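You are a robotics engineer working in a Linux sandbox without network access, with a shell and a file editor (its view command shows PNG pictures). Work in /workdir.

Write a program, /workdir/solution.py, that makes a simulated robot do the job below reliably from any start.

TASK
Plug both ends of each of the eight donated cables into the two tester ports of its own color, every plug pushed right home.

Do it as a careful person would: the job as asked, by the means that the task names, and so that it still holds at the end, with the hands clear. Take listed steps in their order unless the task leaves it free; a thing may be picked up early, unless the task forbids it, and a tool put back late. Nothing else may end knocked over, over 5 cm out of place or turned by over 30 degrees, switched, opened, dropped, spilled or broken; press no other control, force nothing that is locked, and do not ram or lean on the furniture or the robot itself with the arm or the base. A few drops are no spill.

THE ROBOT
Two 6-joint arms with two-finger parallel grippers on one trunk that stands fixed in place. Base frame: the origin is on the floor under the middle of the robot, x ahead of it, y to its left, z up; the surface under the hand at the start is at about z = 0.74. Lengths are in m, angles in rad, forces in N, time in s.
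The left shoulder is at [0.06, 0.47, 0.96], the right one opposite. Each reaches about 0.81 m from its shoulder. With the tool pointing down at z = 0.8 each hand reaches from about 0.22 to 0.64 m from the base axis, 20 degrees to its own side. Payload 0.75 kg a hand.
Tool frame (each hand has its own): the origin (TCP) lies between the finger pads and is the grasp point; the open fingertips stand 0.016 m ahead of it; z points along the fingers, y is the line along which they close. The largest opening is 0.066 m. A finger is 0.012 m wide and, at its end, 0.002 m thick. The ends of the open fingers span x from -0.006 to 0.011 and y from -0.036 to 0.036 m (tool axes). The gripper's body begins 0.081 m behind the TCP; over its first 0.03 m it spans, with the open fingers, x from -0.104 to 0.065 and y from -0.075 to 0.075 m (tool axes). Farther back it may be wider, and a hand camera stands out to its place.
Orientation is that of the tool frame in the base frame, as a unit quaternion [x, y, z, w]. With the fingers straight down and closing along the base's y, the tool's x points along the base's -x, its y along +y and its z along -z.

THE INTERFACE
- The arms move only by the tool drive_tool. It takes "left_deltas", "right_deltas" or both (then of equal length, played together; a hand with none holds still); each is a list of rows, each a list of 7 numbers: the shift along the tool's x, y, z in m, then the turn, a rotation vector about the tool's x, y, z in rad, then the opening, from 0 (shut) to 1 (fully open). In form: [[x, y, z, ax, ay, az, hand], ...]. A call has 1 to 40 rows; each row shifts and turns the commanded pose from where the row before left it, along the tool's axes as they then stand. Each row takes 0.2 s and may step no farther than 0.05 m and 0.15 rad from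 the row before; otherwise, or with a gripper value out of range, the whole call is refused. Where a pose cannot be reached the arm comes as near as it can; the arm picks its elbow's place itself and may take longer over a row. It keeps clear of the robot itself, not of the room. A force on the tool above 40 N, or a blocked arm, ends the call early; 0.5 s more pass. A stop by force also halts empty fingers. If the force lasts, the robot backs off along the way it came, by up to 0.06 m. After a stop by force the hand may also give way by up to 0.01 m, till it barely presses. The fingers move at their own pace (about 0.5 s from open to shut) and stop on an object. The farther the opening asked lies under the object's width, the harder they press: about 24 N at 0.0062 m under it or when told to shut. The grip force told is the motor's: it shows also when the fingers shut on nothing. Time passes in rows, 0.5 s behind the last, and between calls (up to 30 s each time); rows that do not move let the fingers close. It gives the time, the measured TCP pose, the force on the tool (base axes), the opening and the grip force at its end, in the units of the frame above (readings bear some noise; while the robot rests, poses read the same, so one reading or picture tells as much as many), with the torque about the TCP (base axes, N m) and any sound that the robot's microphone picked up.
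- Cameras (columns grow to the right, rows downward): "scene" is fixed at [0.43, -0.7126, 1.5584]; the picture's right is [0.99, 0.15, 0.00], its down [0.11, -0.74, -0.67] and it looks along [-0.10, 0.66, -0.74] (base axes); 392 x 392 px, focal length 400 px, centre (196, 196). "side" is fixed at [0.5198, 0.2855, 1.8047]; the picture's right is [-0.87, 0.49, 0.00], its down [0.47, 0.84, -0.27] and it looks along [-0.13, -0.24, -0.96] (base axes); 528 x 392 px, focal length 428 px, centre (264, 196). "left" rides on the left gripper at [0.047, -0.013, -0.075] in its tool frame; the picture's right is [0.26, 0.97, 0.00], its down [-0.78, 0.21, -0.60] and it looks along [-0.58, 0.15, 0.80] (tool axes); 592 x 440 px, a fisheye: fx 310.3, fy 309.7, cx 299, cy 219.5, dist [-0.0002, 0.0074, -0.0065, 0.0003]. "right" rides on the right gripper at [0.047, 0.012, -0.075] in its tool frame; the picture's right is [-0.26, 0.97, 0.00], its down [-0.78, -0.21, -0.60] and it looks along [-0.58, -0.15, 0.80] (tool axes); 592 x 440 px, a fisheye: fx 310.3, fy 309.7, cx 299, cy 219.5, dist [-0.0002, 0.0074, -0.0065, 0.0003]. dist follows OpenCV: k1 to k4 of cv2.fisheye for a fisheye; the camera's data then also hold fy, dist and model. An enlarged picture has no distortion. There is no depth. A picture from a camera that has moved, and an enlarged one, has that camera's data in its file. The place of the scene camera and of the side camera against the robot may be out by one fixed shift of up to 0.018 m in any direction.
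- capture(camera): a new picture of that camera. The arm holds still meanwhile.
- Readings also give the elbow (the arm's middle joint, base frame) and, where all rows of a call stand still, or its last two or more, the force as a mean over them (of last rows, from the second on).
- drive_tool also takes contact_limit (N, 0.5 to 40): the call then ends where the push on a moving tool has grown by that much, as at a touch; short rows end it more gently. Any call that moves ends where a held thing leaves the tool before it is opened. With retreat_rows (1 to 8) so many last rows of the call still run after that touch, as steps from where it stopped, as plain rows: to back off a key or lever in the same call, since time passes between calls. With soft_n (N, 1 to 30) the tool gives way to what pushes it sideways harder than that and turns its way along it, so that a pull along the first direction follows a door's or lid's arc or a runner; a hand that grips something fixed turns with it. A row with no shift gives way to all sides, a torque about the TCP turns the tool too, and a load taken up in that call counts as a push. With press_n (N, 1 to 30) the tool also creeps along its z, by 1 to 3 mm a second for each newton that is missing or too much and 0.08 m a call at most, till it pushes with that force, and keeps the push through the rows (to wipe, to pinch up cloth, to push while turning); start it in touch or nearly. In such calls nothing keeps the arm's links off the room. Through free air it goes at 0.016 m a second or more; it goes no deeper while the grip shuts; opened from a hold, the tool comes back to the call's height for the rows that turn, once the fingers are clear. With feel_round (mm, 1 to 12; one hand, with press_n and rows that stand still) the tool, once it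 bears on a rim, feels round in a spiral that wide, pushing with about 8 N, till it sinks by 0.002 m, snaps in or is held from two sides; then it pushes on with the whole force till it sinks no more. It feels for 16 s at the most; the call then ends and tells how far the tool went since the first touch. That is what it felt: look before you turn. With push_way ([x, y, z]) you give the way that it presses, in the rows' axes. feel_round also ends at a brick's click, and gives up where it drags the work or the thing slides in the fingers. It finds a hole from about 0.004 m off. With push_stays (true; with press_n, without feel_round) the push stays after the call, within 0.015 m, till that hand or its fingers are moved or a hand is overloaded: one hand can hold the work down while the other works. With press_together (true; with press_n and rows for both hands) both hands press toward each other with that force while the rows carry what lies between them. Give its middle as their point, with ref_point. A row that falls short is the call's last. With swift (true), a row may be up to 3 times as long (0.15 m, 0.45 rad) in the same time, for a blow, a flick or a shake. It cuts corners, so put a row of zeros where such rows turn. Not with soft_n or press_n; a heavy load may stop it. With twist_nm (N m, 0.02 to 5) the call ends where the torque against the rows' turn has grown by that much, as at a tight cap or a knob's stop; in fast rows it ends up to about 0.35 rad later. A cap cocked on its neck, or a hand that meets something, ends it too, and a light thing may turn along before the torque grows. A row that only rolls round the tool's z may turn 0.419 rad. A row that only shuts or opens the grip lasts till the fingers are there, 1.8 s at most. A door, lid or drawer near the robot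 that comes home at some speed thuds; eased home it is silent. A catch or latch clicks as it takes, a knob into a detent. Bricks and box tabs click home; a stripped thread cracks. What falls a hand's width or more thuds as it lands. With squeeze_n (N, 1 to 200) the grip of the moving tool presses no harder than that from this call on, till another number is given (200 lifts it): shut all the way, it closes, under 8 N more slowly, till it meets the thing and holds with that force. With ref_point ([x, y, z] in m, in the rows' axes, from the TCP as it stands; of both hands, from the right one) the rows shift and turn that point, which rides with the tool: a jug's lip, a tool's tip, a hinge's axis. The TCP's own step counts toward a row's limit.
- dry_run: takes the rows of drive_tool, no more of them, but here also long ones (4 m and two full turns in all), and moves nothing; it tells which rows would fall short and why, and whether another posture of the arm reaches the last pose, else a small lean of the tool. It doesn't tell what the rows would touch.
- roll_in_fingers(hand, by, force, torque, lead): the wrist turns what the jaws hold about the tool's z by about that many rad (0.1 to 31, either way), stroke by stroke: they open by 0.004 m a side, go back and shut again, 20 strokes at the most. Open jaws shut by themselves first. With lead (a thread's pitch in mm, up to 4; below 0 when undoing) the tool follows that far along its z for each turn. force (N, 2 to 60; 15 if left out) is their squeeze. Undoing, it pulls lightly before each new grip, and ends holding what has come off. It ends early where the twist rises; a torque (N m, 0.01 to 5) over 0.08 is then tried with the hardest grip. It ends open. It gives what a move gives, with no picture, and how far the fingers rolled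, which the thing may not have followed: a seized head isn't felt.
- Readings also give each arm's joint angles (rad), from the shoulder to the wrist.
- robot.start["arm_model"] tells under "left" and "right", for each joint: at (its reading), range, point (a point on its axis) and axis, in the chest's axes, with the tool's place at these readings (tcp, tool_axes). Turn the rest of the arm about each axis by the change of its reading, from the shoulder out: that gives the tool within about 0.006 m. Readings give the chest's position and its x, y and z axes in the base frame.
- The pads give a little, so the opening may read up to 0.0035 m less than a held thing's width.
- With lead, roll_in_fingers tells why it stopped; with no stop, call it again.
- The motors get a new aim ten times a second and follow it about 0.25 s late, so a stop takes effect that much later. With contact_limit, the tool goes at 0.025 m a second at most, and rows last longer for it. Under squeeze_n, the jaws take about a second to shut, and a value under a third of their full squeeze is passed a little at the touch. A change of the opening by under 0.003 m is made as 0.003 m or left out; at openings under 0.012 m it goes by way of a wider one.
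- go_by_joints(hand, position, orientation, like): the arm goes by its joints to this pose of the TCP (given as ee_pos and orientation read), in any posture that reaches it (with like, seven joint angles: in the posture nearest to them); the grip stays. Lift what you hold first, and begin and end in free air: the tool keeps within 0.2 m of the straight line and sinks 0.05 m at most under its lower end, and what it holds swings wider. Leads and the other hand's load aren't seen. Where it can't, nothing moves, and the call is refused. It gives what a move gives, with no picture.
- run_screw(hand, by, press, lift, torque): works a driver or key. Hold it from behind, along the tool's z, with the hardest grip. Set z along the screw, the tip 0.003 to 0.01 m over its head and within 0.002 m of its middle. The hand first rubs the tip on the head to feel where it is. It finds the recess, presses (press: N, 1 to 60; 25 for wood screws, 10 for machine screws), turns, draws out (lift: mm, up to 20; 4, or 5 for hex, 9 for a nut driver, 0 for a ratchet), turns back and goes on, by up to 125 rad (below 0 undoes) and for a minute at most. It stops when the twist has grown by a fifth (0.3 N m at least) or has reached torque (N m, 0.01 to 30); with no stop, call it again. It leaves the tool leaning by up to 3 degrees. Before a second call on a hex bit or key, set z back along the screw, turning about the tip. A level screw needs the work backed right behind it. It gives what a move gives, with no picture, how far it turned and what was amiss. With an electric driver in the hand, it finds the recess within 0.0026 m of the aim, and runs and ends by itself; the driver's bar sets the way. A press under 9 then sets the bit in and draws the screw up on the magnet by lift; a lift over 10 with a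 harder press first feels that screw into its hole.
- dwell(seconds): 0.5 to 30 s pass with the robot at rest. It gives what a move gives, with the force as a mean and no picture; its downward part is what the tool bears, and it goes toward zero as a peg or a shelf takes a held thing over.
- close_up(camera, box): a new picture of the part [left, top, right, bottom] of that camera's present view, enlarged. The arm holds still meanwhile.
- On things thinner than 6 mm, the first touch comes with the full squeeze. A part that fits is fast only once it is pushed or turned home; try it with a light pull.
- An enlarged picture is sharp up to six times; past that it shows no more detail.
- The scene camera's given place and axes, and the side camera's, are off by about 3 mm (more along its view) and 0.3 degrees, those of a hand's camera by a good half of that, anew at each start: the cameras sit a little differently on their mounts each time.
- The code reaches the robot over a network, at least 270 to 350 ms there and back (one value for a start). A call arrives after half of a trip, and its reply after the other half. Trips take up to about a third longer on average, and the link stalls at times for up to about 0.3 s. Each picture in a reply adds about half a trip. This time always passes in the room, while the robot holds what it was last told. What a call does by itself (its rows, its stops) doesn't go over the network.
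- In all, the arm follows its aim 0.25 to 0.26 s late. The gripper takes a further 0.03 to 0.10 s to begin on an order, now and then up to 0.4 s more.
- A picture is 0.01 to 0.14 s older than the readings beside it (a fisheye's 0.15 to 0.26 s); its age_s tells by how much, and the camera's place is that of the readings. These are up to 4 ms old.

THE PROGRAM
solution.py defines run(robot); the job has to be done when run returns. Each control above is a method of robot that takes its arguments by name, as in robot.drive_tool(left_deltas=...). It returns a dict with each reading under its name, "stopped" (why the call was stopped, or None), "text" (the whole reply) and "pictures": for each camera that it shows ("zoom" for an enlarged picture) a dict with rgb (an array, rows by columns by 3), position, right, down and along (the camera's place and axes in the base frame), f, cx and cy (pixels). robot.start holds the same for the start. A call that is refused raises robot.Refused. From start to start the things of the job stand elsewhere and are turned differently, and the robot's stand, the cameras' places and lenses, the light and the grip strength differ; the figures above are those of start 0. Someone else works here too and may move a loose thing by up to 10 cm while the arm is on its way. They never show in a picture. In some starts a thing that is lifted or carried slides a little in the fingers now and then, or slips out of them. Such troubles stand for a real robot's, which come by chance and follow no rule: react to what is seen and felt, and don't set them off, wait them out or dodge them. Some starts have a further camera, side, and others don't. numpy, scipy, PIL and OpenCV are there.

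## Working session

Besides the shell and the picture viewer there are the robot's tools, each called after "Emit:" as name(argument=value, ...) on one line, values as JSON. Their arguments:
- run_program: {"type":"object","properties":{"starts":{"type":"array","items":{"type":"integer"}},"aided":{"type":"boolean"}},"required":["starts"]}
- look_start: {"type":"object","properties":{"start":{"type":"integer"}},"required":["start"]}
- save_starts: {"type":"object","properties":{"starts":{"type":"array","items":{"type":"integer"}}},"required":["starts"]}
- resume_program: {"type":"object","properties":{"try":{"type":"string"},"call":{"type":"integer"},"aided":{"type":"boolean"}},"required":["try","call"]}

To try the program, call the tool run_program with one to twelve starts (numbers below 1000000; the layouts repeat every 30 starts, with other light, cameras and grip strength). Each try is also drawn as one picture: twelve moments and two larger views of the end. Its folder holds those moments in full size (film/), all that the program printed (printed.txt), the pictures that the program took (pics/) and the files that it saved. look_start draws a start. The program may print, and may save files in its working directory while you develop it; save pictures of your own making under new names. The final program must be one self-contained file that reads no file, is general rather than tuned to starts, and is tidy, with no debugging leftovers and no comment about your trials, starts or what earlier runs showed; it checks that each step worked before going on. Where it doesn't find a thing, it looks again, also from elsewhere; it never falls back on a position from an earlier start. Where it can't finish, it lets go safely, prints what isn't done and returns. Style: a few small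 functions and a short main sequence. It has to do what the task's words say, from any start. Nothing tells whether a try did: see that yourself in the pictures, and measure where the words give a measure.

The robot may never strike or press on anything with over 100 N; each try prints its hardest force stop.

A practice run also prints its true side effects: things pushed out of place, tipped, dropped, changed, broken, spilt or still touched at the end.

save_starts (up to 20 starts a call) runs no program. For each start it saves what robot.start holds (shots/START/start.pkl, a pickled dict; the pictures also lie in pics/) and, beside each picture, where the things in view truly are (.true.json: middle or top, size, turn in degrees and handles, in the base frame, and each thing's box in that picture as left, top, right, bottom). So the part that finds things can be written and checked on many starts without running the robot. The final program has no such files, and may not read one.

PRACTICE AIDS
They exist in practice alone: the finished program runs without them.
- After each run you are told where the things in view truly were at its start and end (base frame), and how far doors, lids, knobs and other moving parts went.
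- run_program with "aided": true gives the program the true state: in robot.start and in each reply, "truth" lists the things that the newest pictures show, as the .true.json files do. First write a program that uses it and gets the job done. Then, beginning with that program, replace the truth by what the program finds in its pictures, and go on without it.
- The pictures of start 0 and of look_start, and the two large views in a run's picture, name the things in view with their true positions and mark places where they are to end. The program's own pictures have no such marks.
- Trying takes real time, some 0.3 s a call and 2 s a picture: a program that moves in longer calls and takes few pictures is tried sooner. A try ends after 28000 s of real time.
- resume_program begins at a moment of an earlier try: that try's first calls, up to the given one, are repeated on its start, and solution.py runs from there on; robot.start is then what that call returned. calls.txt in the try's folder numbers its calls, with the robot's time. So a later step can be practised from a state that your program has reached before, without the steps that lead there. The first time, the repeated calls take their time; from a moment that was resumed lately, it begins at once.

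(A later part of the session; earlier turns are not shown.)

```bash
cd /workdir && cat src/g_job.py src/y_dev.py
```

```text
# ---------------------------------------------------------------- the job

PORTS = [port for colour in range(8) for port in ports_of(colour)]
ORDER, ROUNDS = (0, 1, 2, 7, 6, 3, 5, 4), 3
FAULTS = (Setback, np.linalg.LinAlgError, ValueError, cv2.error)


class Bench:
    """The two hands, the state of the ports and what was last seen on the table."""

    def __init__(self, robot):
        self.filled, self.snapped, self.home, self.begun, self.presses = set(), set(), set(), set(), Counter()
        self.plugs, self.mirages, self.jams, self.tables = [], [], [], []
        self.hands = [Hand(robot, side, self.filled) for side in ("left", "right")]

    def use(self, hand):
        for other in self.hands:
            if other is not hand and not other.parked:
                other.travel(self.parking(other))
                other.parked = True
        return hand

    def parking(self, hand):
        return tool_pose([-0.2, self.middle() + 0.33 * hand.sign, 0.25])

    def hand_near(self, y):
        return self.hands[int(y < self.middle())]

    def middle(self):
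        """Where the robot's middle plane meets the tester."""
        return np.mean([carry(hand.calibration.origin(), [0.4, 0, TABLE_Z])[1] for hand in self.hands])

    def shut_lanes(self, but=None):
        return {port.colour for port in self.filled} - {but}

    def open_ports(self, colour):
        return [port for port in ports_of(colour) if port not in self.filled]

    def loose(self, colour):
        return [plug for plug in self.plugs if plug.colour == colour]


def calibrate(bench):
    """Each hand looks at the tester from several places, which shows how its arm's readings are off."""
    for hand in bench.hands:
        bench.use(hand)
        for x, y, z, yaw in ((-0.25, 0.3, 0.2, 0), (-0.25, 0.18, 0.18, 0.26), (-0.25, 0.05, 0.18, -0.17),
                             (-0.13, 0.1, 0.11, 0.17), (-0.12, 0.28, 0.1, -0.17)):
            hand.travel(tool_pose([x, bench.middle() + hand.sign * y, z], hand.sign * yaw, 0.3))
            hand.look()


def overlaps(plug, others):
    """Whether one of the others, of the same colour, takes up the same place."""
    return any(other.colour == plug.colour and np.all(abs(inverse(other.where) @ plug.where)[:2, 3] < (0.024, 0.011))
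               for other in others)


def survey(bench, colour):
    """Finds the loose plugs around a colour's ports, looking farther afield till that colour's are all seen."""
    bench.tables, sightings = [], []
    lane = np.clip(panel_y(colour), -0.28, 0.28)
    for count, (x, aside) in enumerate(((-0.25, 0), (-0.15, 0), (-0.2, 0.12), (-0.2, -0.12), (-0.2, 0.3), (-0.2, -0.3))):
        y = np.clip(lane + aside, -0.38, 0.38)
        hand = bench.use(bench.hand_near(y))
        hand.opening = FULL_OPENING
        hand.travel(hand.first_easy([tool_pose([x, y, 0.19], 0, tilt) for tilt in ALL_TILTS[3:7]]))
        bench.tables.append(TableMap(hand.look()))
        sightings += [(score, Plug(c, PORT_KINDS[c][0], where)) for c in range(8) if bench.open_ports(c)
                      for score, where in spot_plugs(bench.tables[-1], c) if abs(where[1, 3] - y) < 0.25]
        bench.plugs = []
        for score, plug in sorted(sightings, key=lambda sighting: -sighting[0]):
            if (score > (0.9 if count < 3 else 0.8) and len(bench.loose(plug.colour)) < len(bench.open_ports(plug.colour))
                    and not overlaps(plug, bench.plugs + bench.mirages)):
                bench.plugs.append(plug)
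        if count and len(bench.loose(colour)) == len(bench.open_ports(colour)):
            break
    print(" survey", count + 1, *["%s(%d %d %d)" % (COLOURS[p.colour][:3], *(1000 * p.where[:2, 3]), np.degrees(heading(p.where))) for p in sorted(bench.plugs, key=lambda p: p.colour) if abs(p.where[1, 3] - lane) < 0.2])  #DEV


def free_places(bench, plug, wish, shut_lanes):
    """Places where a plug can be laid down, the best first."""
    points = np.mgrid[BACK_X - 0.01:-0.09:0.01, -0.42:0.421:0.01].reshape(2, -1).T
    cost = np.linalg.norm(points - wish, axis=1)
    for table in bench.tables:
        others = cv2.blur((table.things & (table.labels != plug.colour)).astype(np.float32), (33, 45))
        cost += 0.3 * table.read(others, points) / len(bench.tables)
    for colour in shut_lanes:
        cost[np.any([in_lane(points + margin, colour) for margin in ((0.02, 0), (0, 0.012), (0, -0.012))], axis=0)] = np.inf
    for other in bench.plugs:
        if not overlaps(other, [plug]):
            cost[np.all(abs(points - other.where[:2, 3]) < (0.055, 0.033), axis=1)] = np.inf
    return [pose([*points[i], plug.kind.height / 2]) for i in np.argsort(cost)[:150] if cost[i] < np.inf]


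def inserter(bench, where, port, lenience=0):
    """The hand that can take a plug from there and push it into the port with ease, if there is one."""
    hand, ease = best((hand, -plan_insertion(hand, where, port)[0]) for hand in bench.hands)
    easiest = min(min(hand.efforts[port])[0] for hand in bench.hands)
    return hand if -ease < (1.2 + 0.3 * lenience) * max(31, easiest + 3) else None


def end_for_end(plug):
    """Whether a plug points back at the robot, and the half turn by which it is then taken."""
    backward = abs(heading(plug.where)) > 2.1
    return backward, pose(rotation=turn("z", np.pi * backward))


def relocate(bench, plug, wish, shut_lanes, port=None):
    """Lays a plug down near the wished place; with a port, where it can be taken to that port from.

    One that points back at the robot is only turned part of the way.
    """
    hand = bench.use(min(bench.hands, key=lambda hand: plan_handling(hand, plug.where @ end_for_end(plug)[1])[0]
                         + min(plan_handling(hand, pose([*wish, 0.006]))[0], 45)))
    plug, table = inspect(hand, plug)
    backward, flip = end_for_end(plug)
    along = 0 if backward else plan_grip(table, plug, overlaps(plug, bench.jams))
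    if not backward and plan_handling(hand, plug.where, None, along)[0] == HARDEST:
        along = ON_SLEEVE
    places = free_places(bench, plug, wish, shut_lanes)
    handy = (place for place in places[:40] if port is None or all(
        inserter(bench, place @ twist([-0.012, 0, 0, 0, 0, yaw]), port) for yaw in (-0.2, 0.2)))
    turned = [place @ twist([0, 0, 0, 0, 0, share * heading(plug.where)]) @ flip for share in (0.5, 0.7) for place in places[:40:2]]
    plug = plug._replace(where=plug.where @ flip)
    if plan_handling(hand, plug.where, None, along)[0] == HARDEST:
        raise Setback("the plug is out of reach")
    for place in turned if backward else chain(handy, places, turned):
        if min(hand.effort(grip_pose(place, tilt)) for tilt in ALL_TILTS[1::2]) < 40:
            effort, tilt, skew = plan_handling(hand, plug.where, place, along)
            if effort < HARDEST:
                print("  to", fmt(place)[[0, 1, 5]], hand.side, "tilt %d skew %d" % (np.degrees(tilt), np.degrees(skew)))  #DEV
                pick(hand, plug, table, tilt, skew, along)
                return lay(hand, place, bench.shut_lanes(plug.colour))
    raise Setback("there is no place to lay the plug")


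def retreat(bench, plug):
    """The place behind the lanes where a plug can go without running into its twin, which follows along its own cable."""
    wish = np.array([BACK_X, plug.where[1, 3]])
    for twin in bench.loose(plug.colour):
        now, then = carry(inverse(twin.where), [plug.where[:3, 3], [*wish, 0]])[:, 1]
        if twin is not plug and abs(heading(twin.where)) < 0.9:
            wish[1] += np.sign(now) * np.clip(0.04 - np.sign(now) * then, 0, 0.06)
    return wish


def plug_in(bench, plug, port, tried):
    """Takes a plug to its port, or first to where a hand can do that."""
    hand, along = inserter(bench, plug.where, port, tried[port]), ON_BODY
    if hand:
        plug, table = inspect(bench.use(hand), plug)
        port = port if plug.kind == port_kind(port) else Port(port.colour, -port.side)
        along = plan_grip(table, plug, overlaps(plug, bench.jams))
    if not hand or not inserter(bench, plug.where, port, tried[port] + 0.2) or along == ON_SLEEVE:
        tried[port] += 1
        return relocate(bench, plug, (-0.14, port_pose(port)[1, 3]), bench.shut_lanes(plug.colour), port)
    effort, tilt, roll = plan_insertion(hand, plug.where, port)
    print("  insert", port, hand.side, "effort %.0f tilt %d roll %d" % (effort, np.degrees(tilt), np.degrees(roll)))  #DEV
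    if port in bench.filled or effort == np.inf:
        raise Setback("the plug can't be taken to its port")
    pick(hand, plug, table, tilt, 0, along)
    insert(hand, port, roll, bench.shut_lanes(plug.colour))
    bench.filled.add(port)
    if hand.snapped:
        bench.snapped.add(port)


def first_side(bench, colour):
    """The side (1 is left) to plug in first: the one that leads on the way to the lane, unless that hems its twin in."""
    mine, shut = bench.loose(colour), bench.shut_lanes()
    side = 1 if panel_y(colour) > np.mean([plug.where[1, 3] for plug in mine]) else -1
    twin = min(mine, key=lambda plug: side * plug.where[1, 3])
    return -side if colour + side in shut and colour - side not in shut and twin.where[0, 3] > LOOP_X else side


def obstacles(bench, colour):
    """The other cables' plugs that would be swept along or buried by this one; once it is half in, those near its ports."""
    mine, others = bench.loose(colour), [plug for plug in bench.plugs if plug.colour != colour]
    if colour in bench.shut_lanes():
        return [other for other in others if in_lane(other.where[:3, 3], colour) and other.where[0, 3] > -0.12]
    return [other for other in others if in_lane(other.where[:3, 3], colour) or any(sweeps(plug, other) for plug in mine)]


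def can_wait_for(bench, colour, other):
    """Whether this cable's plugs get to their ports without crossing the other's lane."""
    side = np.sign(other - colour)
    return other not in bench.begun and colour not in bench.shut_lanes() and all(
        side * (plug.where[1, 3] - panel_y(other)) > LANE_HALF for plug in bench.loose(colour))


def next_step(bench, colour, tried):
    """Does the one thing that this cable needs next: makes room for it, or plugs one end in."""
    survey(bench, colour)
    if not bench.loose(colour):
        raise Setback("the plug can't be found")
    side, in_the_way = first_side(bench, colour), obstacles(bench, colour)
    mine = sorted(bench.loose(colour), key=lambda plug: -side * plug.where[1, 3])
    port = max(bench.open_ports(colour), key=lambda port: side * port.side)
    for other in in_the_way:
        if len(mine) == 2 and can_wait_for(bench, colour, other.colour):
            print(" wait for", COLOURS[other.colour])  #DEV
            return plug_cable(bench, other.colour)
    if in_the_way and tried["clearing"] < 6:
        tried["clearing"] += 1
        plug = max(in_the_way, key=lambda plug: plug.where[0, 3] - 2 * abs(retreat(bench, plug)[1] - plug.where[1, 3]))
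        print(" clear", COLOURS[plug.colour])  #DEV
        return relocate(bench, plug, retreat(bench, plug), bench.shut_lanes() | {colour})
    x, gap = mine[-1].where[0, 3], side * (port_pose(port)[1, 3] - mine[-1].where[1, 3])
    if len(mine) == 2 and gap < (0.11 if x > -0.09 else 0.025) and tried["spreading"] < 3:
        tried["spreading"] += 1
        print(" spread")  #DEV
        room = 0.05 if colour + side in bench.shut_lanes() else max(gap, 0.08)
        return relocate(bench, mine[1], (min(x, -0.125), port_pose(port)[1, 3] - side * room), bench.shut_lanes(colour))
    plug_in(bench, mine[0], port, tried)


def review(bench, colour):
    """Sees which of a colour's ports have a plug and which of those are right home; gives the picture.

    The picture alone is good to about a millimetre, so a plug must also have snapped in or been pressed hard.
    """
    zoom = view_panel(bench.use(bench.hand_near(panel_y(colour))), colour)
    for port in ports_of(colour):
        short = shortfall(zoom, port)
        if short > 0.0025:
            bench.snapped.discard(port)
            bench.presses[port] = 0
        allowed = 0.0015 * (port in bench.snapped) + 0.0003 * min(bench.presses[port], 3)
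        for record, holds in ((bench.filled, short < np.inf), (bench.home, allowed and short < allowed)):
            (record.add if holds else record.discard)(port)
    return zoom


def finish(bench, port, zoom):
    """Presses a plug home that is only part of the way in."""
    hand = bench.use(min(bench.hands, key=lambda hand: min(hand.efforts[port])))
    press_home(hand, port, zoom)
    bench.presses[port] += 1
    if hand.snapped:
        bench.snapped.add(port)


def put_down(bench, hand, choosy):
    """Draws the held plug back from the tester and lays it at a free place, or else right there."""
    x = hand.pose[0, 3]
    hand.move(shifted(hand.pose, FORWARD * (np.clip(x, TABLE_EDGE + 0.04, -0.08) - x)), stride=0.01)
    where, shut_lanes = hand.pose @ hand.held, bench.shut_lanes(hand.plug.colour)
    places = free_places(bench, hand.plug, (-0.14, where[1, 3]), shut_lanes)[::3] if choosy else []
    lay(hand, next((place for place in places if hand.effort(place @ inverse(hand.held)) < 60), at_height(where, 0.007)), shut_lanes)


def recover(bench):
    """Sets down whatever a hand still holds and takes the hands up out of the way."""
    for hand in bench.hands:
        for attempt in range(4):
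            try:
                if hand.plug and hand.width > 0.002 and attempt < 2:
                    put_down(bench, hand, attempt == 0)
                if attempt < 3 and (hand.pose[2, 3] < TRAVEL_Z - 0.02 or not hand.opening):
                    let_go(hand)
                if attempt > 1 or hand.angles[4] < 0 or abs(hand.angles[3]) > 1.7 or distance(hand.aim, hand.read) > 0.025:
                    hand.straighten(bench.parking(hand))
                break
            except (*FAULTS, hand.robot.Refused):
                print("  recover", sys.exc_info()[1])  #DEV
                continue


def survives(bench, step, *arguments):
    """Does a step; if that goes wrong, it frees the hands and tells so."""
    try:
        step(bench, *arguments)
        bench.jams = []
    except Mirage as mirage:
        print("  MIRAGE")  #DEV
        bench.mirages.append(mirage.args[0])
    except (*FAULTS, bench.hands[0].robot.Refused) as reason:
        print("  SETBACK", "the fingers met something" if isinstance(reason, Jam) else reason, "" if isinstance(reason, Setback) else traceback.format_exc())  #DEV
        bench.jams = [reason.args[0]] if isinstance(reason, Jam) and not bench.jams else []
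        recover(bench)
        return False
    return True


def advance(bench, colour, tried, unsure):
    """Checks on a cable's ports where that is due, and does what is needed next."""
    print(COLOURS[colour], "t=%d" % max(h.reply["time_s"] for h in bench.hands), mark(bench))  #DEV
    if unsure or not bench.open_ports(colour) or bench.filled.intersection(ports_of(colour)) - bench.snapped - bench.home:
        zoom = review(bench, colour)
        for port in ports_of(colour):
            if port in bench.filled - bench.home and tried["pressing", port] < 3:
                tried["pressing", port] += 1
                return finish(bench, port, zoom)
    if bench.open_ports(colour):
        return next_step(bench, colour, tried)
    tried["all"] = 1


def plug_cable(bench, colour):
    """Works on one cable till both its plugs are seen to be home or too much has gone wrong.

    Tells whether there was nothing to do.
    """
    tried, unsure, bench.mirages = Counter(), colour in bench.shut_lanes(), []
    bench.begun.add(colour)
    for step in range(18):
        unsure = not survives(bench, advance, colour, tried, unsure)
        tried["setbacks"] += unsure
        if tried["all"] or tried["setbacks"] > 3:
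            return step == 0
    return False


def plug_all(bench):
    """Fills the ports from both ends of the tester toward its middle, then goes over them again till all are home."""
    for hand in bench.hands:
        hand.efforts = {port: port_efforts(hand, port) for port in PORTS}
    for _ in range(ROUNDS):
        bench.begun = set()
        if all([plug_cable(bench, colour) for colour in ORDER if colour not in bench.begun]):
            return


def run(robot):
    try:
        bench = Bench(robot)
    except (*FAULTS, robot.Refused) as reason:
        return print(f"Not done: no plug is in, as {reason}.")
    survives(bench, calibrate)
    plug_all(bench)
    survives(bench, Bench.use, None)
    for port in PORTS:
        if port not in bench.home:
            print(f"Not done: the {COLOURS[port.colour]} plug in the {'left' if port.side > 0 else 'right'} port isn't home.")


# DEV
import pickle, time, sys, traceback
np.set_printoptions(precision=2, suppress=True, linewidth=200)
LOG = {"pics": {}, "calls": 0, "t0": time.time()}


def fmt(T):
    return np.round(np.r_[T[:3, 3] * 1000, np.degrees(Rotation.from_matrix(T[:3, :3]).as_euler("xyz"))], 1)


def mark(bench):
    robots = [h.robot for h in bench.hands]
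    for h in bench.hands:
        h.robot = None
    tables, bench.tables = bench.tables, []
    views = [h.view for h in bench.hands]
    import copy
    for h in bench.hands:
        h.view = copy.copy(h.view); h.view.rgb = None; h.reply = {k: v for k, v in h.reply.items() if k != "pictures"}
    state = pickle.dumps(bench)
    for h, v in zip(bench.hands, views):
        h.view = v
    bench.tables = tables
    for h, r in zip(bench.hands, robots):
        h.robot = r
    import zlib
    open("state_%d.z" % LOG["calls"], "wb").write(zlib.compress(state, 1))
    pickle.dump(LOG, open("log.pkl", "wb"))
    return "call %d real %d" % (LOG["calls"], time.time() - LOG["t0"])


class Counted:
    def __init__(self, robot):
        self.robot, self.start, self.Refused = robot, robot.start, robot.Refused

    def __getattr__(self, name):
        def call(**kw):
            LOG["calls"] += 1
            return getattr(self.robot, name)(**kw)
        return call


def logged(method):
    def wrapped(hand, *args):
        view = method(hand, *args)
        LOG["pics"][LOG["calls"]] = dict(pose=view.pose, tool=hand.pose, gains=view.gains, side=hand.side, kind=method.__name__, args=args)
        return view
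    return wrapped


def draw(kind, *wheres):
    LOG["pics"][max(LOG["pics"])]["draw"] = [(kind, w, c) for w, c in zip(wheres[::-1], ((0, 255, 255), (255, 0, 255)))]


_drive = Hand.drive


def drive(hand, steps, **options):
    before = hand.angles
    out = _drive(hand, steps, **options)
    import re
    for line in hand.reply["text"].splitlines():
        key = re.sub(r"[-\d.,\[\] ]+", " ", line)[:150]
        LOG.setdefault("texts", {}).setdefault(key, []).append(LOG["calls"])
    LOG.setdefault("drives", []).append(dict(call=LOG["calls"], side=hand.side, before=before, aim=hand.chain.solve(hand.aim, hand.angles)[0],
        angles=hand.angles, wrench=hand.wrench, held=hand.held, plug=hand.plug, snapped=hand.snapped, options=options, rows=len(steps), t=hand.reply["time_s"], real=time.time(), pose=hand.pose, width=hand.width, stopped=out))
    return out


Hand.drive = drive
Hand.look, Hand.look_at = logged(Hand.look), logged(Hand.look_at)
_run = run


def run(robot):
    globals().update(ORDER=LOG.get("order", ORDER), ROUNDS=LOG.get("rounds", ROUNDS))
    try:
        _run(Counted(robot))
    finally:
        print("cpu %d" % time.process_time())
        print((" " * 100 + "\n") * 40)
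        pickle.dump(LOG, open("log.pkl", "wb"))


def resume(robot):
    """DEV: goes on from a saved state."""
    import zlib, io, sys
    class U(pickle.Unpickler):
        def find_class(self, module, name):
            return super().find_class(__name__ if module.startswith("core") else module, name)
    robot = Counted(robot)
    bench = U(io.BytesIO(zlib.decompress(open(LOG["resume"], "rb").read()))).load()
    LOG["calls"] = int(LOG["resume"].split("_")[-1][:-2])
    bench.jams = []
    bench.presses = getattr(bench, "presses", Counter())
    bench.begun = getattr(bench, "begun", set()) - set(LOG["order"])
    for hand in bench.hands:
        hand.robot, hand.filled = robot, bench.filled
        if not hasattr(hand, "efforts"):
            hand.efforts = {port: port_efforts(hand, port) for port in PORTS}
    try:
        for colour in LOG["order"]:
            if colour not in bench.begun or LOG.get("again"):
                plug_cable(bench, colour)
        survives(bench, Bench.use, None)
        for port in PORTS:
            if port not in bench.home and port.colour in LOG["order"]:
                print(f"Not done: the {COLOURS[port.colour]} plug in the {'left' if port.side > 0 else 'right'} port isn't home.")
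    finally:
        print("cpu %d" % time.process_time())
        print((" " * 100 + "\n") * 40)
        pickle.dump(LOG, open("log.pkl", "wb"))
```

```bash
cd /workdir && cat src/b_tester.py src/c_kin.py src/c_plug.py src/c_spot.py
```

```text
# ---------------------------------------------------------------- the tester

def face_edges():
    """Points on the face's printed edges, their bright-to-dark directions and the colour of the bright side."""
    rows = []

    def rectangle(y, half, sign, colour, corner):
        for side in (-1, 1):
            rows.extend((y + t, PORT_Z + side * half[1], 0, side * sign, colour)
                        for t in np.arange(corner - half[0], half[0] - corner + 1e-4, 0.0035))
            rows.extend((y + side * half[0], PORT_Z + t, side * sign, 0, colour)
                        for t in np.arange(corner - half[1], half[1] - corner + 1e-4, 0.0025))

    for colour in range(8):
        rectangle(panel_y(colour), PANEL_HALF, 1, colour, 0.0057)
        for side in (-1, 1):
            rectangle(panel_y(colour) + side * PORT_OFFSET, BEZEL_HALF, -1, colour, 0.0039)
    for y in np.arange(-0.37, 0.371, 0.005):
        rows += [(y, FACE_BOTTOM, 0, 1, GREY), (y, FACE_TOP, 0, -1, GREY)]
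    rows = np.array(rows)
    flat = np.zeros((len(rows), 1))
    colours = np.where(rows[:, 4] == WHITE, GREY, rows[:, 4]).astype(int)
    return np.hstack([flat, rows[:, :2]]), np.hstack([flat, rows[:, 2:4]]), colours


FACE_POINTS, FACE_NORMALS, FACE_COLOURS = face_edges()


def match_face(view, reach):
    """Looks up to reach pixels either side of each model edge for the real one."""
    pixels = view.project(FACE_POINTS)
    along = view.project(FACE_POINTS + 1e-4 * np.cross(FACE_NORMALS, (1, 0, 0))) - pixels
    across = view.project(FACE_POINTS + 1e-4 * FACE_NORMALS) - pixels
    normals = unit(along[:, ::-1] * (1, -1))
    scale = np.sum(normals * across, axis=1) * 10
    normals *= np.sign(scale)[:, None]
    index = np.flatnonzero(view.inside(pixels, 4) & (abs(scale) > 0.3))
    if not len(index):
        return index, np.zeros((0, 2)), np.zeros((0, 2))
    offsets = np.arange(-reach - 4, reach + 4.1, 0.5)
    profile = view.sample(pixels[index, None] + normals[index, None] * offsets[:, None])
    value = profile.max(2)
    strength, place = find_steps(value, 3)
    bright, dark = np.roll(value, 5, 1), np.roll(value, -5, 1)
    labels = np.roll(classify(profile), 5, 1)
    strength *= (labels == FACE_COLOURS[index, None]) & (bright > 1.4 * dark) & (dark > 0.02)
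    strength *= abs(offsets) <= reach
    best = np.argmax(np.minimum(strength, 0.1) * (1 - 0.3 * abs(offsets) / reach) + 0.02 * strength, axis=1)
    rows = np.arange(len(index))
    found = strength[rows, best] > 0.03
    index, shift = index[found], offsets[0] + 0.5 * place[rows, best][found]
    return index, pixels[index] + normals[index] * shift[:, None], normals[index]


def snap_face(view, reach):
    """Turns the view by up to reach pixels so that the panels' colours lie inside their model edges."""
    panel = abs(FACE_POINTS[:, 2] - PORT_Z) < 0.03
    bright = view.project((FACE_POINTS - 0.0025 * FACE_NORMALS)[panel])
    dark = view.project((FACE_POINTS + 0.0025 * FACE_NORMALS)[panel])
    seen = view.inside(bright, -reach) & (np.linalg.norm(bright - dark, axis=1) > 1.5)
    labels = np.pad(classify(view.rgb), 3 * reach + 200, constant_values=DARK)
    shifts = np.stack(np.meshgrid(*[np.arange(-reach, reach + 1, 2)] * 2), -1).reshape(-1, 2)

    def shows(pixels):
        at = np.clip(np.rint(pixels[seen]), -2 * reach - 190, view.size + 2 * reach + 190).astype(int)
        at = at[None] + shifts[:, None] + 3 * reach + 200
        return labels[at[..., 1], at[..., 0]] == FACE_COLOURS[panel][seen]

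    score = (shows(bright) & ~shows(dark)) @ np.where(FACE_COLOURS[panel][seen] == GREY, 0.4, 1)
    du, dv = shifts[np.argmax(score * (1 - 0.2 * np.linalg.norm(shifts, axis=1) / reach))] / view.focal
    view.pose = view.pose @ twist([0, 0, 0, dv, -du, 0])


def track_face(view, expected, prior, reaches):
    """Fits the view's pose to the face, as a step from the expected pose.

    Gives the step, its covariance, and how many coloured edge points agree with it.
    """
    step, doubt, agree = untwist(inverse(expected) @ view.pose), prior, 0
    for reach in reaches:
        index, pixels, normals = match_face(view, reach)
        if len(index) < 12:
            return step, prior, 0

        def residuals(x):
            return np.sum((view.project(FACE_POINTS[index], expected @ twist(x)) - pixels) * normals, axis=1)

        step, doubt = robust_fit(residuals, prior, max(0.25 * reach, 0.7), step)
        view.pose = expected @ twist(step)
        agree = np.sum((abs(residuals(step)) < 0.8) & (FACE_COLOURS[index] != GREY))
    return step, doubt, agree


def search_tester(view):
    """Candidate poses of the tester in the base frame, best first, from the colours of its panels and top strips."""
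    points, colours = [], []
    for colour in (c for c in range(8) if c != WHITE):
        y = panel_y(colour)
        points += [(0, y + dy, PORT_Z + dz) for dy, dz in ((0, 0), (-0.03, 0.014), (0.03, -0.014))]
        points += [(0.016, y + dy, FACE_TOP) for dy in (-0.03, 0, 0.03)]
        colours += [colour] * 6
    labels = classify(view.rgb)
    maps = np.array([cv2.GaussianBlur((labels == c).astype(np.float32), (0, 0), 2.5) for c in range(8)])
    maps = np.minimum(maps, 0.5)
    shifts = np.stack(np.meshgrid(np.arange(0.36, 0.76, 0.007), np.arange(-0.3, 0.3, 0.01),
                                  TABLE_Z + np.array([-0.02, 0, 0.02])), -1).reshape(-1, 3)
    found = []
    for yaw in np.radians(np.arange(-24, 25, 3)):
        pixels = view.project((np.array(points) @ turn("z", yaw).T)[None] + shifts[:, None])
        column, row = np.moveaxis(np.clip(np.rint(pixels), 0, view.size - 1).astype(int), -1, 0)
        score = (maps[colours, row, column] * view.inside(pixels)).sum(1)
        found.append((score.max(), pose(shifts[score.argmax()], turn("z", yaw))))
    return [where for _, where in sorted(found, key=lambda item: -item[0])[:4]]


def locate_tester(view):
    """Sets the view's pose with no prior knowledge; gives the number of edge points that agree."""
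    results = []
    for where in search_tester(view):
        view.pose = inverse(where) @ view.read
        agree = track_face(view, view.pose, spread([0.02] * 3, [0.05] * 3), (8, 6, 4, 3, 2, 2))[2]
        results.append((agree, view.pose))
    agree, view.pose = max(results, key=lambda item: item[0])
    return agree


# ---------------------------------------------------------------- kinematics

class Chain:
    """The six moving joints of an arm, in the base frame."""

    def __init__(self, start, side):
        model = start["arm_model"][side]
        self.used = [i for i, axis in enumerate(model["axis"]) if np.any(axis)]
        chest = pose(start["chest position"], np.array(start["chest axes"]).T)
        self.home, self.limits = np.array(model["at"])[self.used], np.array(model["range"])[self.used]
        self.axes = unit(np.array(model["axis"])[self.used] @ chest[:3, :3].T)
        self.points = carry(chest, np.array(model["point"])[self.used])
        self.tool = chest @ pose(model["tcp"], Rotation.from_matrix(np.array(model["tool_axes"]).T).as_matrix())

    def forward(self, angles):
        """The tool's pose and its Jacobian (shift, then turn, in base axes)."""
        moved, axes, points = np.eye(4), [], []
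        turns = Rotation.from_rotvec(self.axes * (angles - self.home)[:, None]).as_matrix()
        for axis, point, rotation in zip(self.axes, self.points, turns):
            axes.append(moved[:3, :3] @ axis)
            points.append(carry(moved, point))
            moved = moved @ pose(point - rotation @ point, rotation)
        tool = moved @ self.tool
        return tool, np.vstack([np.cross(axes, tool[:3, 3] - points).T, np.transpose(axes)])

    def solve(self, target, angles):
        """Joint angles near the given ones for a tool pose, and how far they miss it."""
        for _ in range(25):
            tool, jac = self.forward(angles)
            error = np.r_[target[:3, 3] - tool[:3, 3], Rotation.from_matrix(target[:3, :3] @ tool[:3, :3].T).as_rotvec()]
            miss = np.linalg.norm(error * (1, 1, 1, 0.2, 0.2, 0.2))
            if miss < 2e-6:
                break
            step = np.linalg.solve(jac.T @ jac + 1e-5 * np.eye(6), jac.T @ error)
            angles = np.clip(angles + step * min(1, 0.4 / max(abs(step).max(), 1e-9)), *self.limits.T)
        return angles, miss


class Calibration:
    """Learns, from every picture of the tester, how an arm's readings are off.

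    The errors are the base's place in the tester's frame, an offset of each joint and the camera's seat.
    """

    def __init__(self, chain, view):
        self.chain, self.base = chain, view.pose @ inverse(view.read)
        self.errors = np.zeros(18)
        self.doubt = spread([0.04] * 3, [0.1] * 3, [0.015, 0.015, 0.015, 0.06, 0.04, 0.04], [0.0017] * 3, [0.003] * 3)

    def origin(self):
        return self.base @ twist(self.errors[:6])

    def tool(self, angles, errors=None):
        """Where the tool truly stands, in the tester's frame, at these joint readings."""
        errors = self.errors if errors is None else errors
        return self.base @ twist(errors[:6]) @ self.chain.forward(angles + errors[6:12])[0]

    def angles(self, tool, near):
        """The joint readings that put the tool there, and how far they miss it."""
        angles, miss = self.chain.solve(inverse(self.origin()) @ tool, near + self.errors[6:12])
        return angles - self.errors[6:12], miss

    def camera(self, view, angles, errors=None):
        errors = self.errors if errors is None else errors
        return self.tool(angles, errors) @ twist(errors[12:]) @ inverse(self.chain.forward(angles)[0]) @ view.read

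    def learn(self, view, angles):
        """Sets the view's pose, from the tester's face if that shows and else from the readings."""
        self.doubt[6:12, 6:12] += spread([0.0002] * 6)
        view.pose = expected = self.camera(view, angles)
        _, jac = slopes(lambda x: untwist(inverse(expected) @ self.camera(view, angles, x)), self.errors)
        prior = jac @ self.doubt @ jac.T + spread([0.0004] * 3, [0.0015] * 3)
        for search in (np.trace(prior[:3, :3]) > 0.003 ** 2, True):
            view.pose = expected
            if search:
                snap_face(view, 50)
            step, doubt, agree = track_face(view, expected, prior, (10, 6, 4, 3, 2, 2) if search else (5, 3, 2))
            if agree >= 25 and step @ np.linalg.solve(prior, step) < 60:
                gain = self.doubt @ jac.T @ np.linalg.inv(prior)
                self.errors = self.errors + gain @ step
                self.doubt = self.doubt - gain @ (prior - doubt) @ gain.T
                return
        view.pose = expected


# ---------------------------------------------------------------- plugs

Kind = namedtuple("Kind", "name round width height tip")
USB_A = Kind("USB-A", False, 0.017, 0.0109, 0.009)
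USB_C = Kind("USB-C", False, 0.014, 0.0102, 0.006)
NETWORK = Kind("network", False, 0.015, 0.0138, 0.013)
VIDEO = Kind("video", False, 0.021, 0.0118, 0.009)
SMALL_JACK = Kind("small jack", True, 0.0122, 0.0122, 0.014)
LARGE_JACK = Kind("large jack", True, 0.0147, 0.0147, 0.030)
BARREL = Kind("barrel", True, 0.0128, 0.0128, 0.010)
PORT_KINDS = ((USB_A, USB_C), (NETWORK,) * 2, (SMALL_JACK,) * 2, (VIDEO,) * 2,
              (LARGE_JACK,) * 2, (USB_C,) * 2, (BARREL,) * 2, (USB_A, BARREL))
HALF_BODY, SLEEVE_LENGTH, CORNER = 0.014, 0.012, 0.0019


def ring(x, radius, count=32):
    angles = np.arange(count) * 2 * np.pi / count
    return np.c_[np.full(count, x), radius * np.cos(angles), radius * np.sin(angles)]


def body_points(kind):
    """Points whose hull is the plug's body; the origin is its middle, x points to the tip."""
    core = np.array([HALF_BODY, kind.width / 2, kind.height / 2]) - CORNER
    if kind.round:
        front = [ring(core[0] + CORNER * np.sin(a), core[1] + CORNER * np.cos(a)) for a in np.linspace(0, np.pi / 2, 4)]
        return np.vstack(front + [ring(-0.0123, kind.width / 2), ring(-HALF_BODY, core[1])])
    eighth = unit(np.array([(i, j, 4 - i - j) for i in range(5) for j in range(5 - i)], float))
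    signs = np.array([(i, j, k) for i in (-1, 1) for j in (-1, 1) for k in (-1, 1)])
    return ((core + CORNER * eighth)[None] * signs[:, None]).reshape(-1, 3)


SLEEVE = np.vstack([ring(-HALF_BODY, 0.0044, 12), ring(-HALF_BODY - SLEEVE_LENGTH, 0.0028, 12)])


def outline(view, kind, where, count=120):
    """Evenly spaced points of the body's silhouette: in the plug's frame, in the picture, and their outward normals."""
    points = body_points(kind)
    pixels = view.project(carry(where, points))
    hull = cv2.convexHull(pixels.astype(np.float32), returnPoints=False)[:, 0]
    hull = np.r_[hull, hull[0]]
    sides = np.diff(pixels[hull], axis=0)
    run = np.r_[0, np.cumsum(np.linalg.norm(sides, axis=1))]
    at = (np.arange(count) + 0.5) * run[-1] / count
    points = np.transpose([np.interp(at, run, axis) for axis in points[hull].T])
    normals = unit(sides[np.searchsorted(run, at) - 1][:, ::-1] * (1, -1))
    pixels = view.project(carry(where, points))
    normals *= np.sign(np.sum(normals * (pixels - pixels.mean(0)), axis=1))[:, None]
    sleeve = cv2.convexHull(view.project(carry(where, SLEEVE)).astype(np.float32))
    free = np.array([cv2.pointPolygonTest(sleeve, (float(u), float(v)), True) < -0.008 * run[-1] for u, v in pixels])
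    keep = free & view.inside(pixels, 3)
    return points[keep], pixels[keep], normals[keep]


def colour_signal(rgb, colour):
    """How strongly each pixel shows the given cable colour."""
    if colour == WHITE:
        return 2 * rgb.min(-1) - rgb.max(-1)
    pure = cv2.cvtColor(np.float32([[[HUES[colour], 1, 1]]]), cv2.COLOR_HSV2RGB)[0, 0]
    axis = unit(pure - pure.mean())
    chroma = rgb - rgb.mean(-1, keepdims=True)
    along = chroma @ axis
    return along - 2 * np.maximum(abs(chroma @ np.cross(axis, unit(np.ones(3)))) - 0.15 * along, 0)


def match_outline(view, colour, kind, where, reach, part):
    """Finds the body's real edge within reach (m) of each silhouette point of that part: all, ends or rear."""
    points, pixels, normals = outline(view, kind, where)
    if part != "all":
        across = unit(view.project(carry(where, points + (0, 1e-4, 0))) - pixels)
        clear = (points[:, 0] < -0.009) | (abs(np.sum(across * normals, axis=1)) < 0.5 if part == "ends" else points[:, 0] < -0.004)
        points, pixels, normals = points[clear], pixels[clear], normals[clear]
    if not len(points):
        return points, pixels, normals
    per_metre = view.focal[0] / np.linalg.norm(where[:3, 3] - view.pose[:3, 3])
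    pace = max(0.5, per_metre * reach / 25)
    reach, width = max(reach * per_metre, 2), int(np.clip(2.5 / pace, 2, 4))
    offsets = np.arange(-reach - (width + 2) * pace, reach + (width + 2.5) * pace, pace)
    signal = colour_signal(view.sample(pixels[:, None] + normals[:, None] * offsets[:, None]), colour)
    strength, place = find_steps(ndimage.gaussian_filter1d(signal, 0.7 / pace, axis=1), width)
    level = np.percentile(signal[:, 0], 70)
    if colour != WHITE:
        strength *= np.roll(signal, -2 * width, 1) < 0.6 * np.roll(signal, 2 * width, 1)
    best, rows = np.argmax(strength * (1 - 0.4 * abs(offsets) / reach), axis=1), np.arange(len(points))
    found = strength[rows, best] > max(0.025, (0.05 if colour == WHITE else 0.15) * level)
    shift = offsets[0] + pace * place[rows, best]
    return points[found], (pixels + normals * shift[:, None])[found], normals[found]


def fit_plug(views, colour, kind, where, slack, reaches, part="all", pivot=0.0):
    """Moves a plug's pose, within slack (its own axes), onto its silhouettes; gives the pose and the share that agrees.

    It turns about the point at pivot on its axis. A seventh unknown lets the silhouette swell or shrink a little,
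    as it does with light and blur.
    """
    step, share, hinge = np.zeros(7), 0.0, pose(pivot * np.eye(3)[0])
    scales = [view.focal[0] / distance(where, view.pose) for view in views]

    def moved(x):
        return where @ hinge @ twist(x) @ inverse(hinge)

    def residuals(x):
        return np.hstack([np.sum((view.project(carry(moved(x), points)) - pixels) * normals, axis=1) / scale + x[6]
                          for view, scale, (points, pixels, normals) in zip(views, scales, edges)])

    for reach in reaches:
        edges = [match_outline(view, colour, kind, moved(step), reach, part) for view in views]
        if sum(len(points) for points, _, _ in edges) < 12:
            return where, 0.0
        step, _ = robust_fit(residuals, spread(slack, 5e-5), max(0.2 * reach, 0.7 / min(scales)), step)
        share = np.sum(abs(residuals(step)) < max(0.0003, 0.8 / min(scales))) / 120 / len(views)
    return moved(step), share


# ---------------------------------------------------------------- the table from above

class TableMap:
    """What a view shows on the table, as colour labels on a millimetre grid; rows run along x, columns along y."""

    ORIGIN, SHAPE = np.array([-0.42, -0.56]), (460, 1120)

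    def __init__(self, view):
        x, y = np.indices(self.SHAPE) * 0.001 + self.ORIGIN[:, None, None]
        pixels = view.project(np.dstack([x, y, np.full(self.SHAPE, 0.006)]))
        rgb = view.sample(pixels)
        self.labels = classify(rgb)
        self.seen = view.inside(pixels) & ((x < -0.006) | (abs(y) > FACE_HALF_LENGTH + 0.01))
        light = cv2.GaussianBlur(rgb.min(2), (0, 0), 0.7)
        plain = ndimage.binary_erosion((self.labels == GREY) & self.seen, iterations=2)
        unshaded = cv2.morphologyEx(np.where(plain, light, 1), cv2.MORPH_CLOSE, np.ones((9, 9)))
        table = cv2.morphologyEx(unshaded, cv2.MORPH_OPEN, np.ones((41, 41)))
        self.labels[(self.labels == GREY) & (light > 1.13 * table + 0.01)] = WHITE
        chroma = np.ptp(rgb, axis=2)
        self.labels[(self.labels == PINK) & (chroma < 0.5 * cv2.dilate(chroma, np.ones((5, 5))))] = GREY
        self.labels[~self.seen] = DARK
        self.things = self.labels < DARK

    def cells(self, points):
        return np.clip(np.rint((points[..., :2] - self.ORIGIN) * 1000), 0, np.array(self.SHAPE) - 1).astype(int)

    def erase(self, view, points):
        """Takes the hull of these points, as the view shows it, out of things."""
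        corners = self.cells(view.hit(view.project(points), 0.006))[:, ::-1].astype(np.int32)
        mask = cv2.fillConvexPoly(np.zeros(self.SHAPE, np.uint8), cv2.convexHull(corners), 1)
        self.things &= ~ndimage.binary_dilation(mask, iterations=2)

    def read(self, grid, points):
        return grid[tuple(np.moveaxis(self.cells(points), -1, 0))]


def patch(x_range, y_range, mirror=False):
    points = np.mgrid[x_range[0]:x_range[1] + 0.1:2, y_range[0]:y_range[1] + 0.1:2].reshape(2, -1).T / 1000
    return np.vstack([points, points * (1, -1)]) if mirror else points


def spot_plugs(table, colour):
    """Rough poses of this colour's plugs, each with its score, best first."""
    gaps = ndimage.label(table.labels != colour)[0]
    mine = ((gaps == 0) | (np.bincount(gaps.ravel()) < 400)[gaps]).astype(np.float32)
    bulk = cv2.GaussianBlur(mine, (0, 0), 4)
    evidence = cv2.GaussianBlur(np.maximum(mine, 0.3 * (table.labels < DARK), dtype=np.float32), (0, 0), 0.8)
    half = 500 * max(kind.width for kind in PORT_KINDS[colour])
    core = 500 * min(kind.width for kind in PORT_KINDS[colour]) // 1 - 1
    parts = ((patch((-11, 11), (-core, core)), 1), (patch((-11, 11), (half + 2, half + 4), True), -0.5),
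             (patch((-24, -16), (-1, 1)), 0.3), (patch((-26, -19), (6, 8), True), -0.3),
             (patch((16, 20), (-4, 4)), -0.4))
    points = np.vstack([part for part, _ in parts])
    weights = np.hstack([np.full(len(part), weight / len(part)) for part, weight in parts])
    yaws, shifts = np.radians(np.arange(-180, 180, 7.5)), np.mgrid[-9:10:1.5, -9:10:1.5].reshape(2, -1).T / 1000
    turned = np.array([points @ turn("z", yaw)[:2, :2].T for yaw in yaws])
    peaks = np.argwhere((bulk > 0.5) & (bulk == cv2.dilate(bulk, np.ones((11, 11)))))
    lumpy = bulk - cv2.GaussianBlur(mine, (0, 0), 14)
    found = []
    for peak in peaks[np.argsort(-lumpy[tuple(peaks.T)])][:10] * 0.001 + table.ORIGIN:
        score = table.read(evidence, peak + shifts[:, None, None] + turned) @ weights - 0.15 * np.maximum(abs(yaws) - 1.9, 0)
        shift, yaw = np.unravel_index(score.argmax(), score.shape)
        found.append((score.max(), pose([*(peak + shifts[shift]), 0.006], turn("z", yaws[yaw]))))
    kept = []
    for score, where in sorted(found, key=lambda item: -item[0]):
        if score > 0.7 and where[0, 3] > TABLE_EDGE and all(distance(where, other) > 0.012 for _, other in kept):
            kept.append((score, where))
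    return kept
```

```bash
cd /workdir && cat tools/go.sh tools/final.sh tools/build.sh; cat tools/brief.py tools/maps.py tools/pics.py; ls runs | tail -30; cat /tmp/t19.py
```

```text
#!/bin/bash
# freeze the present build and point solution.py at it; extra lines from $1
cd /workdir; bash tools/build.sh; python3 -c "import core" || exit 1
n=core_$(date +%d%H%M%S); cp core.py frozen/$n.py
printf "import sys; sys.path[:0]=['/workdir/frozen']\nfrom $n import *\n$1\n" > solution.py; cat solution.py
#!/bin/bash
# builds the self-contained program as final.py; with "go" also installs it as solution.py
cd /workdir; cat src/[a-x]_*.py | grep -v '#DEV$' > final.py
python3 -c "import final" || exit 1
grep -n 'LOG\|DEV\|fmt(\|draw(' final.py; awk 'length>140{print FILENAME": "FNR" long"}' final.py; wc -l final.py
[ "$1" = go ] && cp final.py solution.py && cp final.py frozen/final_$(date +%d%H%M%S).py
exit 0
#!/bin/bash
cd /workdir; cat src/[a-y]_*.py > core.py
import sys,re,glob
f=sorted(glob.glob('/workdir/runs/%s*'%sys.argv[1]))[0]+'/printed.txt'
lo=int(sys.argv[2]) if len(sys.argv)>2 else 0; hi=int(sys.argv[3]) if len(sys.argv)>3 else 99999
skip=('fits','at grip','near') if len(sys.argv)<5 else ()
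call=0
for l in open(f):
    l=l.rstrip()
    m=re.search(r'call (\d+) real',l)
    if m: call=int(m.group(1)); l=l[:l.index(' real')]
    if not l or not lo<=call<=hi or l.strip().startswith(skip): continue
    if l.startswith('  push') and skip:
        t=l.split()[1:]
        if len(t)>7: l='  push '+' '.join(t[:2]+['..%d..'%len(t)]+t[-4:])
    print(re.sub(r'\s+',' ',l).replace('[ ','[').replace('Port(colour=','P(').replace('side=','')[:260])
"""usage: maps.py run calls [y0 y1] [cols] -> v/a.png: top views of full pictures"""
import sys; sys.path[:0]=['/workdir','/workdir/tools']
from dev import *
import core
P=pictures(sys.argv[1]); want=set()
for part in sys.argv[2].split(','):
    a=[int(x) for x in part.split('-')]; want|=set(range(a[0],a[-1]+1))
y0,y1=(float(sys.argv[3]),float(sys.argv[4])) if len(sys.argv)>4 else (-450,450)
cols=int(sys.argv[5]) if len(sys.argv)>5 else 3
ims=[]; last=-9
for n,(f,e) in P.items():
    if n in want and e['kind']=='look' and abs(e['tool'][2,3]-0.19)<0.015 and e['tool'][0,3]<-0.235:
        v=view_of((f,e)); x,y=np.meshgrid(np.arange(20,-380,-1.)/1000,np.arange(y1,y0,-1.)/1000,indexing='ij')
        im=v.sample(v.project(np.dstack([x,y,0*x+0.004]))); im=(np.clip(im/np.percentile(im,99.5),0,1)*255).astype(np.uint8)
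        for yy in range(int(np.ceil(y0/100))*100,int(y1),100): cv2.putText(im,str(yy),(int(y1-yy)-10,395),0,0.35,(0,255,255),1); cv2.line(im,(int(y1-yy),380),(int(y1-yy),386),(0,255,255))
        for xx in (100,200,300): cv2.line(im,(0,20+xx),(6,20+xx),(0,255,255))
        cv2.putText(im,str(n),(3,15),0,0.5,(0,255,255),1); ims.append(im)
save(grid(ims,cols),"v/a.png",float(sys.argv[6]) if len(sys.argv)>6 else 0.7); print(len(ims))
"""usage: pics.py run first-last|a,b,c [zoom|full|all] [cols] [height] -> v/a.png"""
import sys; sys.path[:0]=['/workdir','/workdir/tools']
from dev import *
import core
P=pictures(sys.argv[1]); want=set()
for part in sys.argv[2].split(','):
    a=[int(x) for x in part.split('-')]; want|=set(range(a[0],a[-1]+1))
which=sys.argv[3] if len(sys.argv)>3 else 'all'; cols=int(sys.argv[4]) if len(sys.argv)>4 else 4; h=int(sys.argv[5]) if len(sys.argv)>5 else 300
ims=[]
for n,(f,e) in P.items():
    if n in want and (which=='all' or (which=='zoom')==('zoom' in f)):
        im=np.array(Image.open(f).convert('RGB')); k=h/im.shape[0]; im=cv2.resize(im,None,fx=k,fy=k,interpolation=cv2.INTER_AREA)
        for kind,where,col in e.get('draw',[]):
            for p in core.outline(view_of((f,e)),kind,where,60)[1]: cv2.circle(im,(int(p[0]*k),int(p[1]*k)),1,col,-1)
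        cv2.putText(im,str(n),(3,15),0,0.5,(0,255,255),1); ims.append(im)
save(grid(ims,cols),'v/a.png'); print(len(ims))
030_start49
030_start51
030_start52
030_start54
030_start56
030_start57
031_start46
031_start47
031_start48
031_start50
031_start53
031_start55
031_start66
031_start74
031_start81
031_start84
031_start86
031_start87
032_start38
032_start58
032_start59
032_start60
032_start61
032_start62
032_start63
032_start64
032_start69
032_start70
032_start71
032_start96
import sys; sys.path[:0]=['/workdir','/workdir/tools']
from dev import *
from core import *
import zlib, re
np.set_printoptions(precision=1,suppress=True,linewidth=200)
out=[]; ims=[]; sh=[]
for run in sorted(glob.glob('/workdir/runs/03[012]*')):
    name=run.split('/')[-1]
    P=pictures(name); L=open(run+'/printed.txt').read().splitlines()
    marks=[(COLOURS.index(m.group(1)),int(m.group(2))) for m in (re.search(r'^(\w+) t=\d+ call (\d+) real',l) for l in L) if m]
    done=set()
    for (c,n),(_,n2) in zip(marks,marks[1:]):
        b=unpickle(zlib.decompress(open(run+'/state_%d.z'%n,'rb').read()))
        if n==marks[0][1] or n==marks[len(marks)//2][1]:
            S=[carry(h.calibration.origin(),h.chain.points[0]) for h in b.hands]; S0=[h.chain.points[0] for h in b.hands]
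            sh.append(np.r_[1000*(np.mean(S0,0)-np.mean(S,0)),np.degrees(np.arctan2(-(S[0]-S[1])[0],(S[0]-S[1])[1]))])
        shut={p.colour for p in b.filled}
        if c in shut or c in done: continue
        done.add(c)
        far=[a for a in shut if a!=c and abs(a-c)<=2]
        views=[view_of(P[k]) for k in range(n+1,n2+1) if k in P and P[k][1]['kind']=='look' and abs(P[k][1]['tool'][2,3]-0.19)<0.015]
        if not far or not views: continue
        T=[TableMap(v) for v in views]
        pts=np.mgrid[-0.19:-0.02:0.001,-0.4:0.4:0.001].reshape(2,-1).T
        for a in far:
            q=pts[in_lane(pts,a)]
            cnt=[int((t.read(t.labels,q)==c).sum()) for t in T]
            out.append((max(cnt),name,n,COLOURS[c],COLOURS[a],abs(a-c),cnt))
for o in sorted(out,reverse=True):
    if o[0]>60: print(*o)
print(len(out))
sh=np.array(sh); sh[:,:2]=(sh[:,:2]-[496,-25]+25)%50-25
print(np.percentile(sh,[0,5,50,95,100],axis=0))
```

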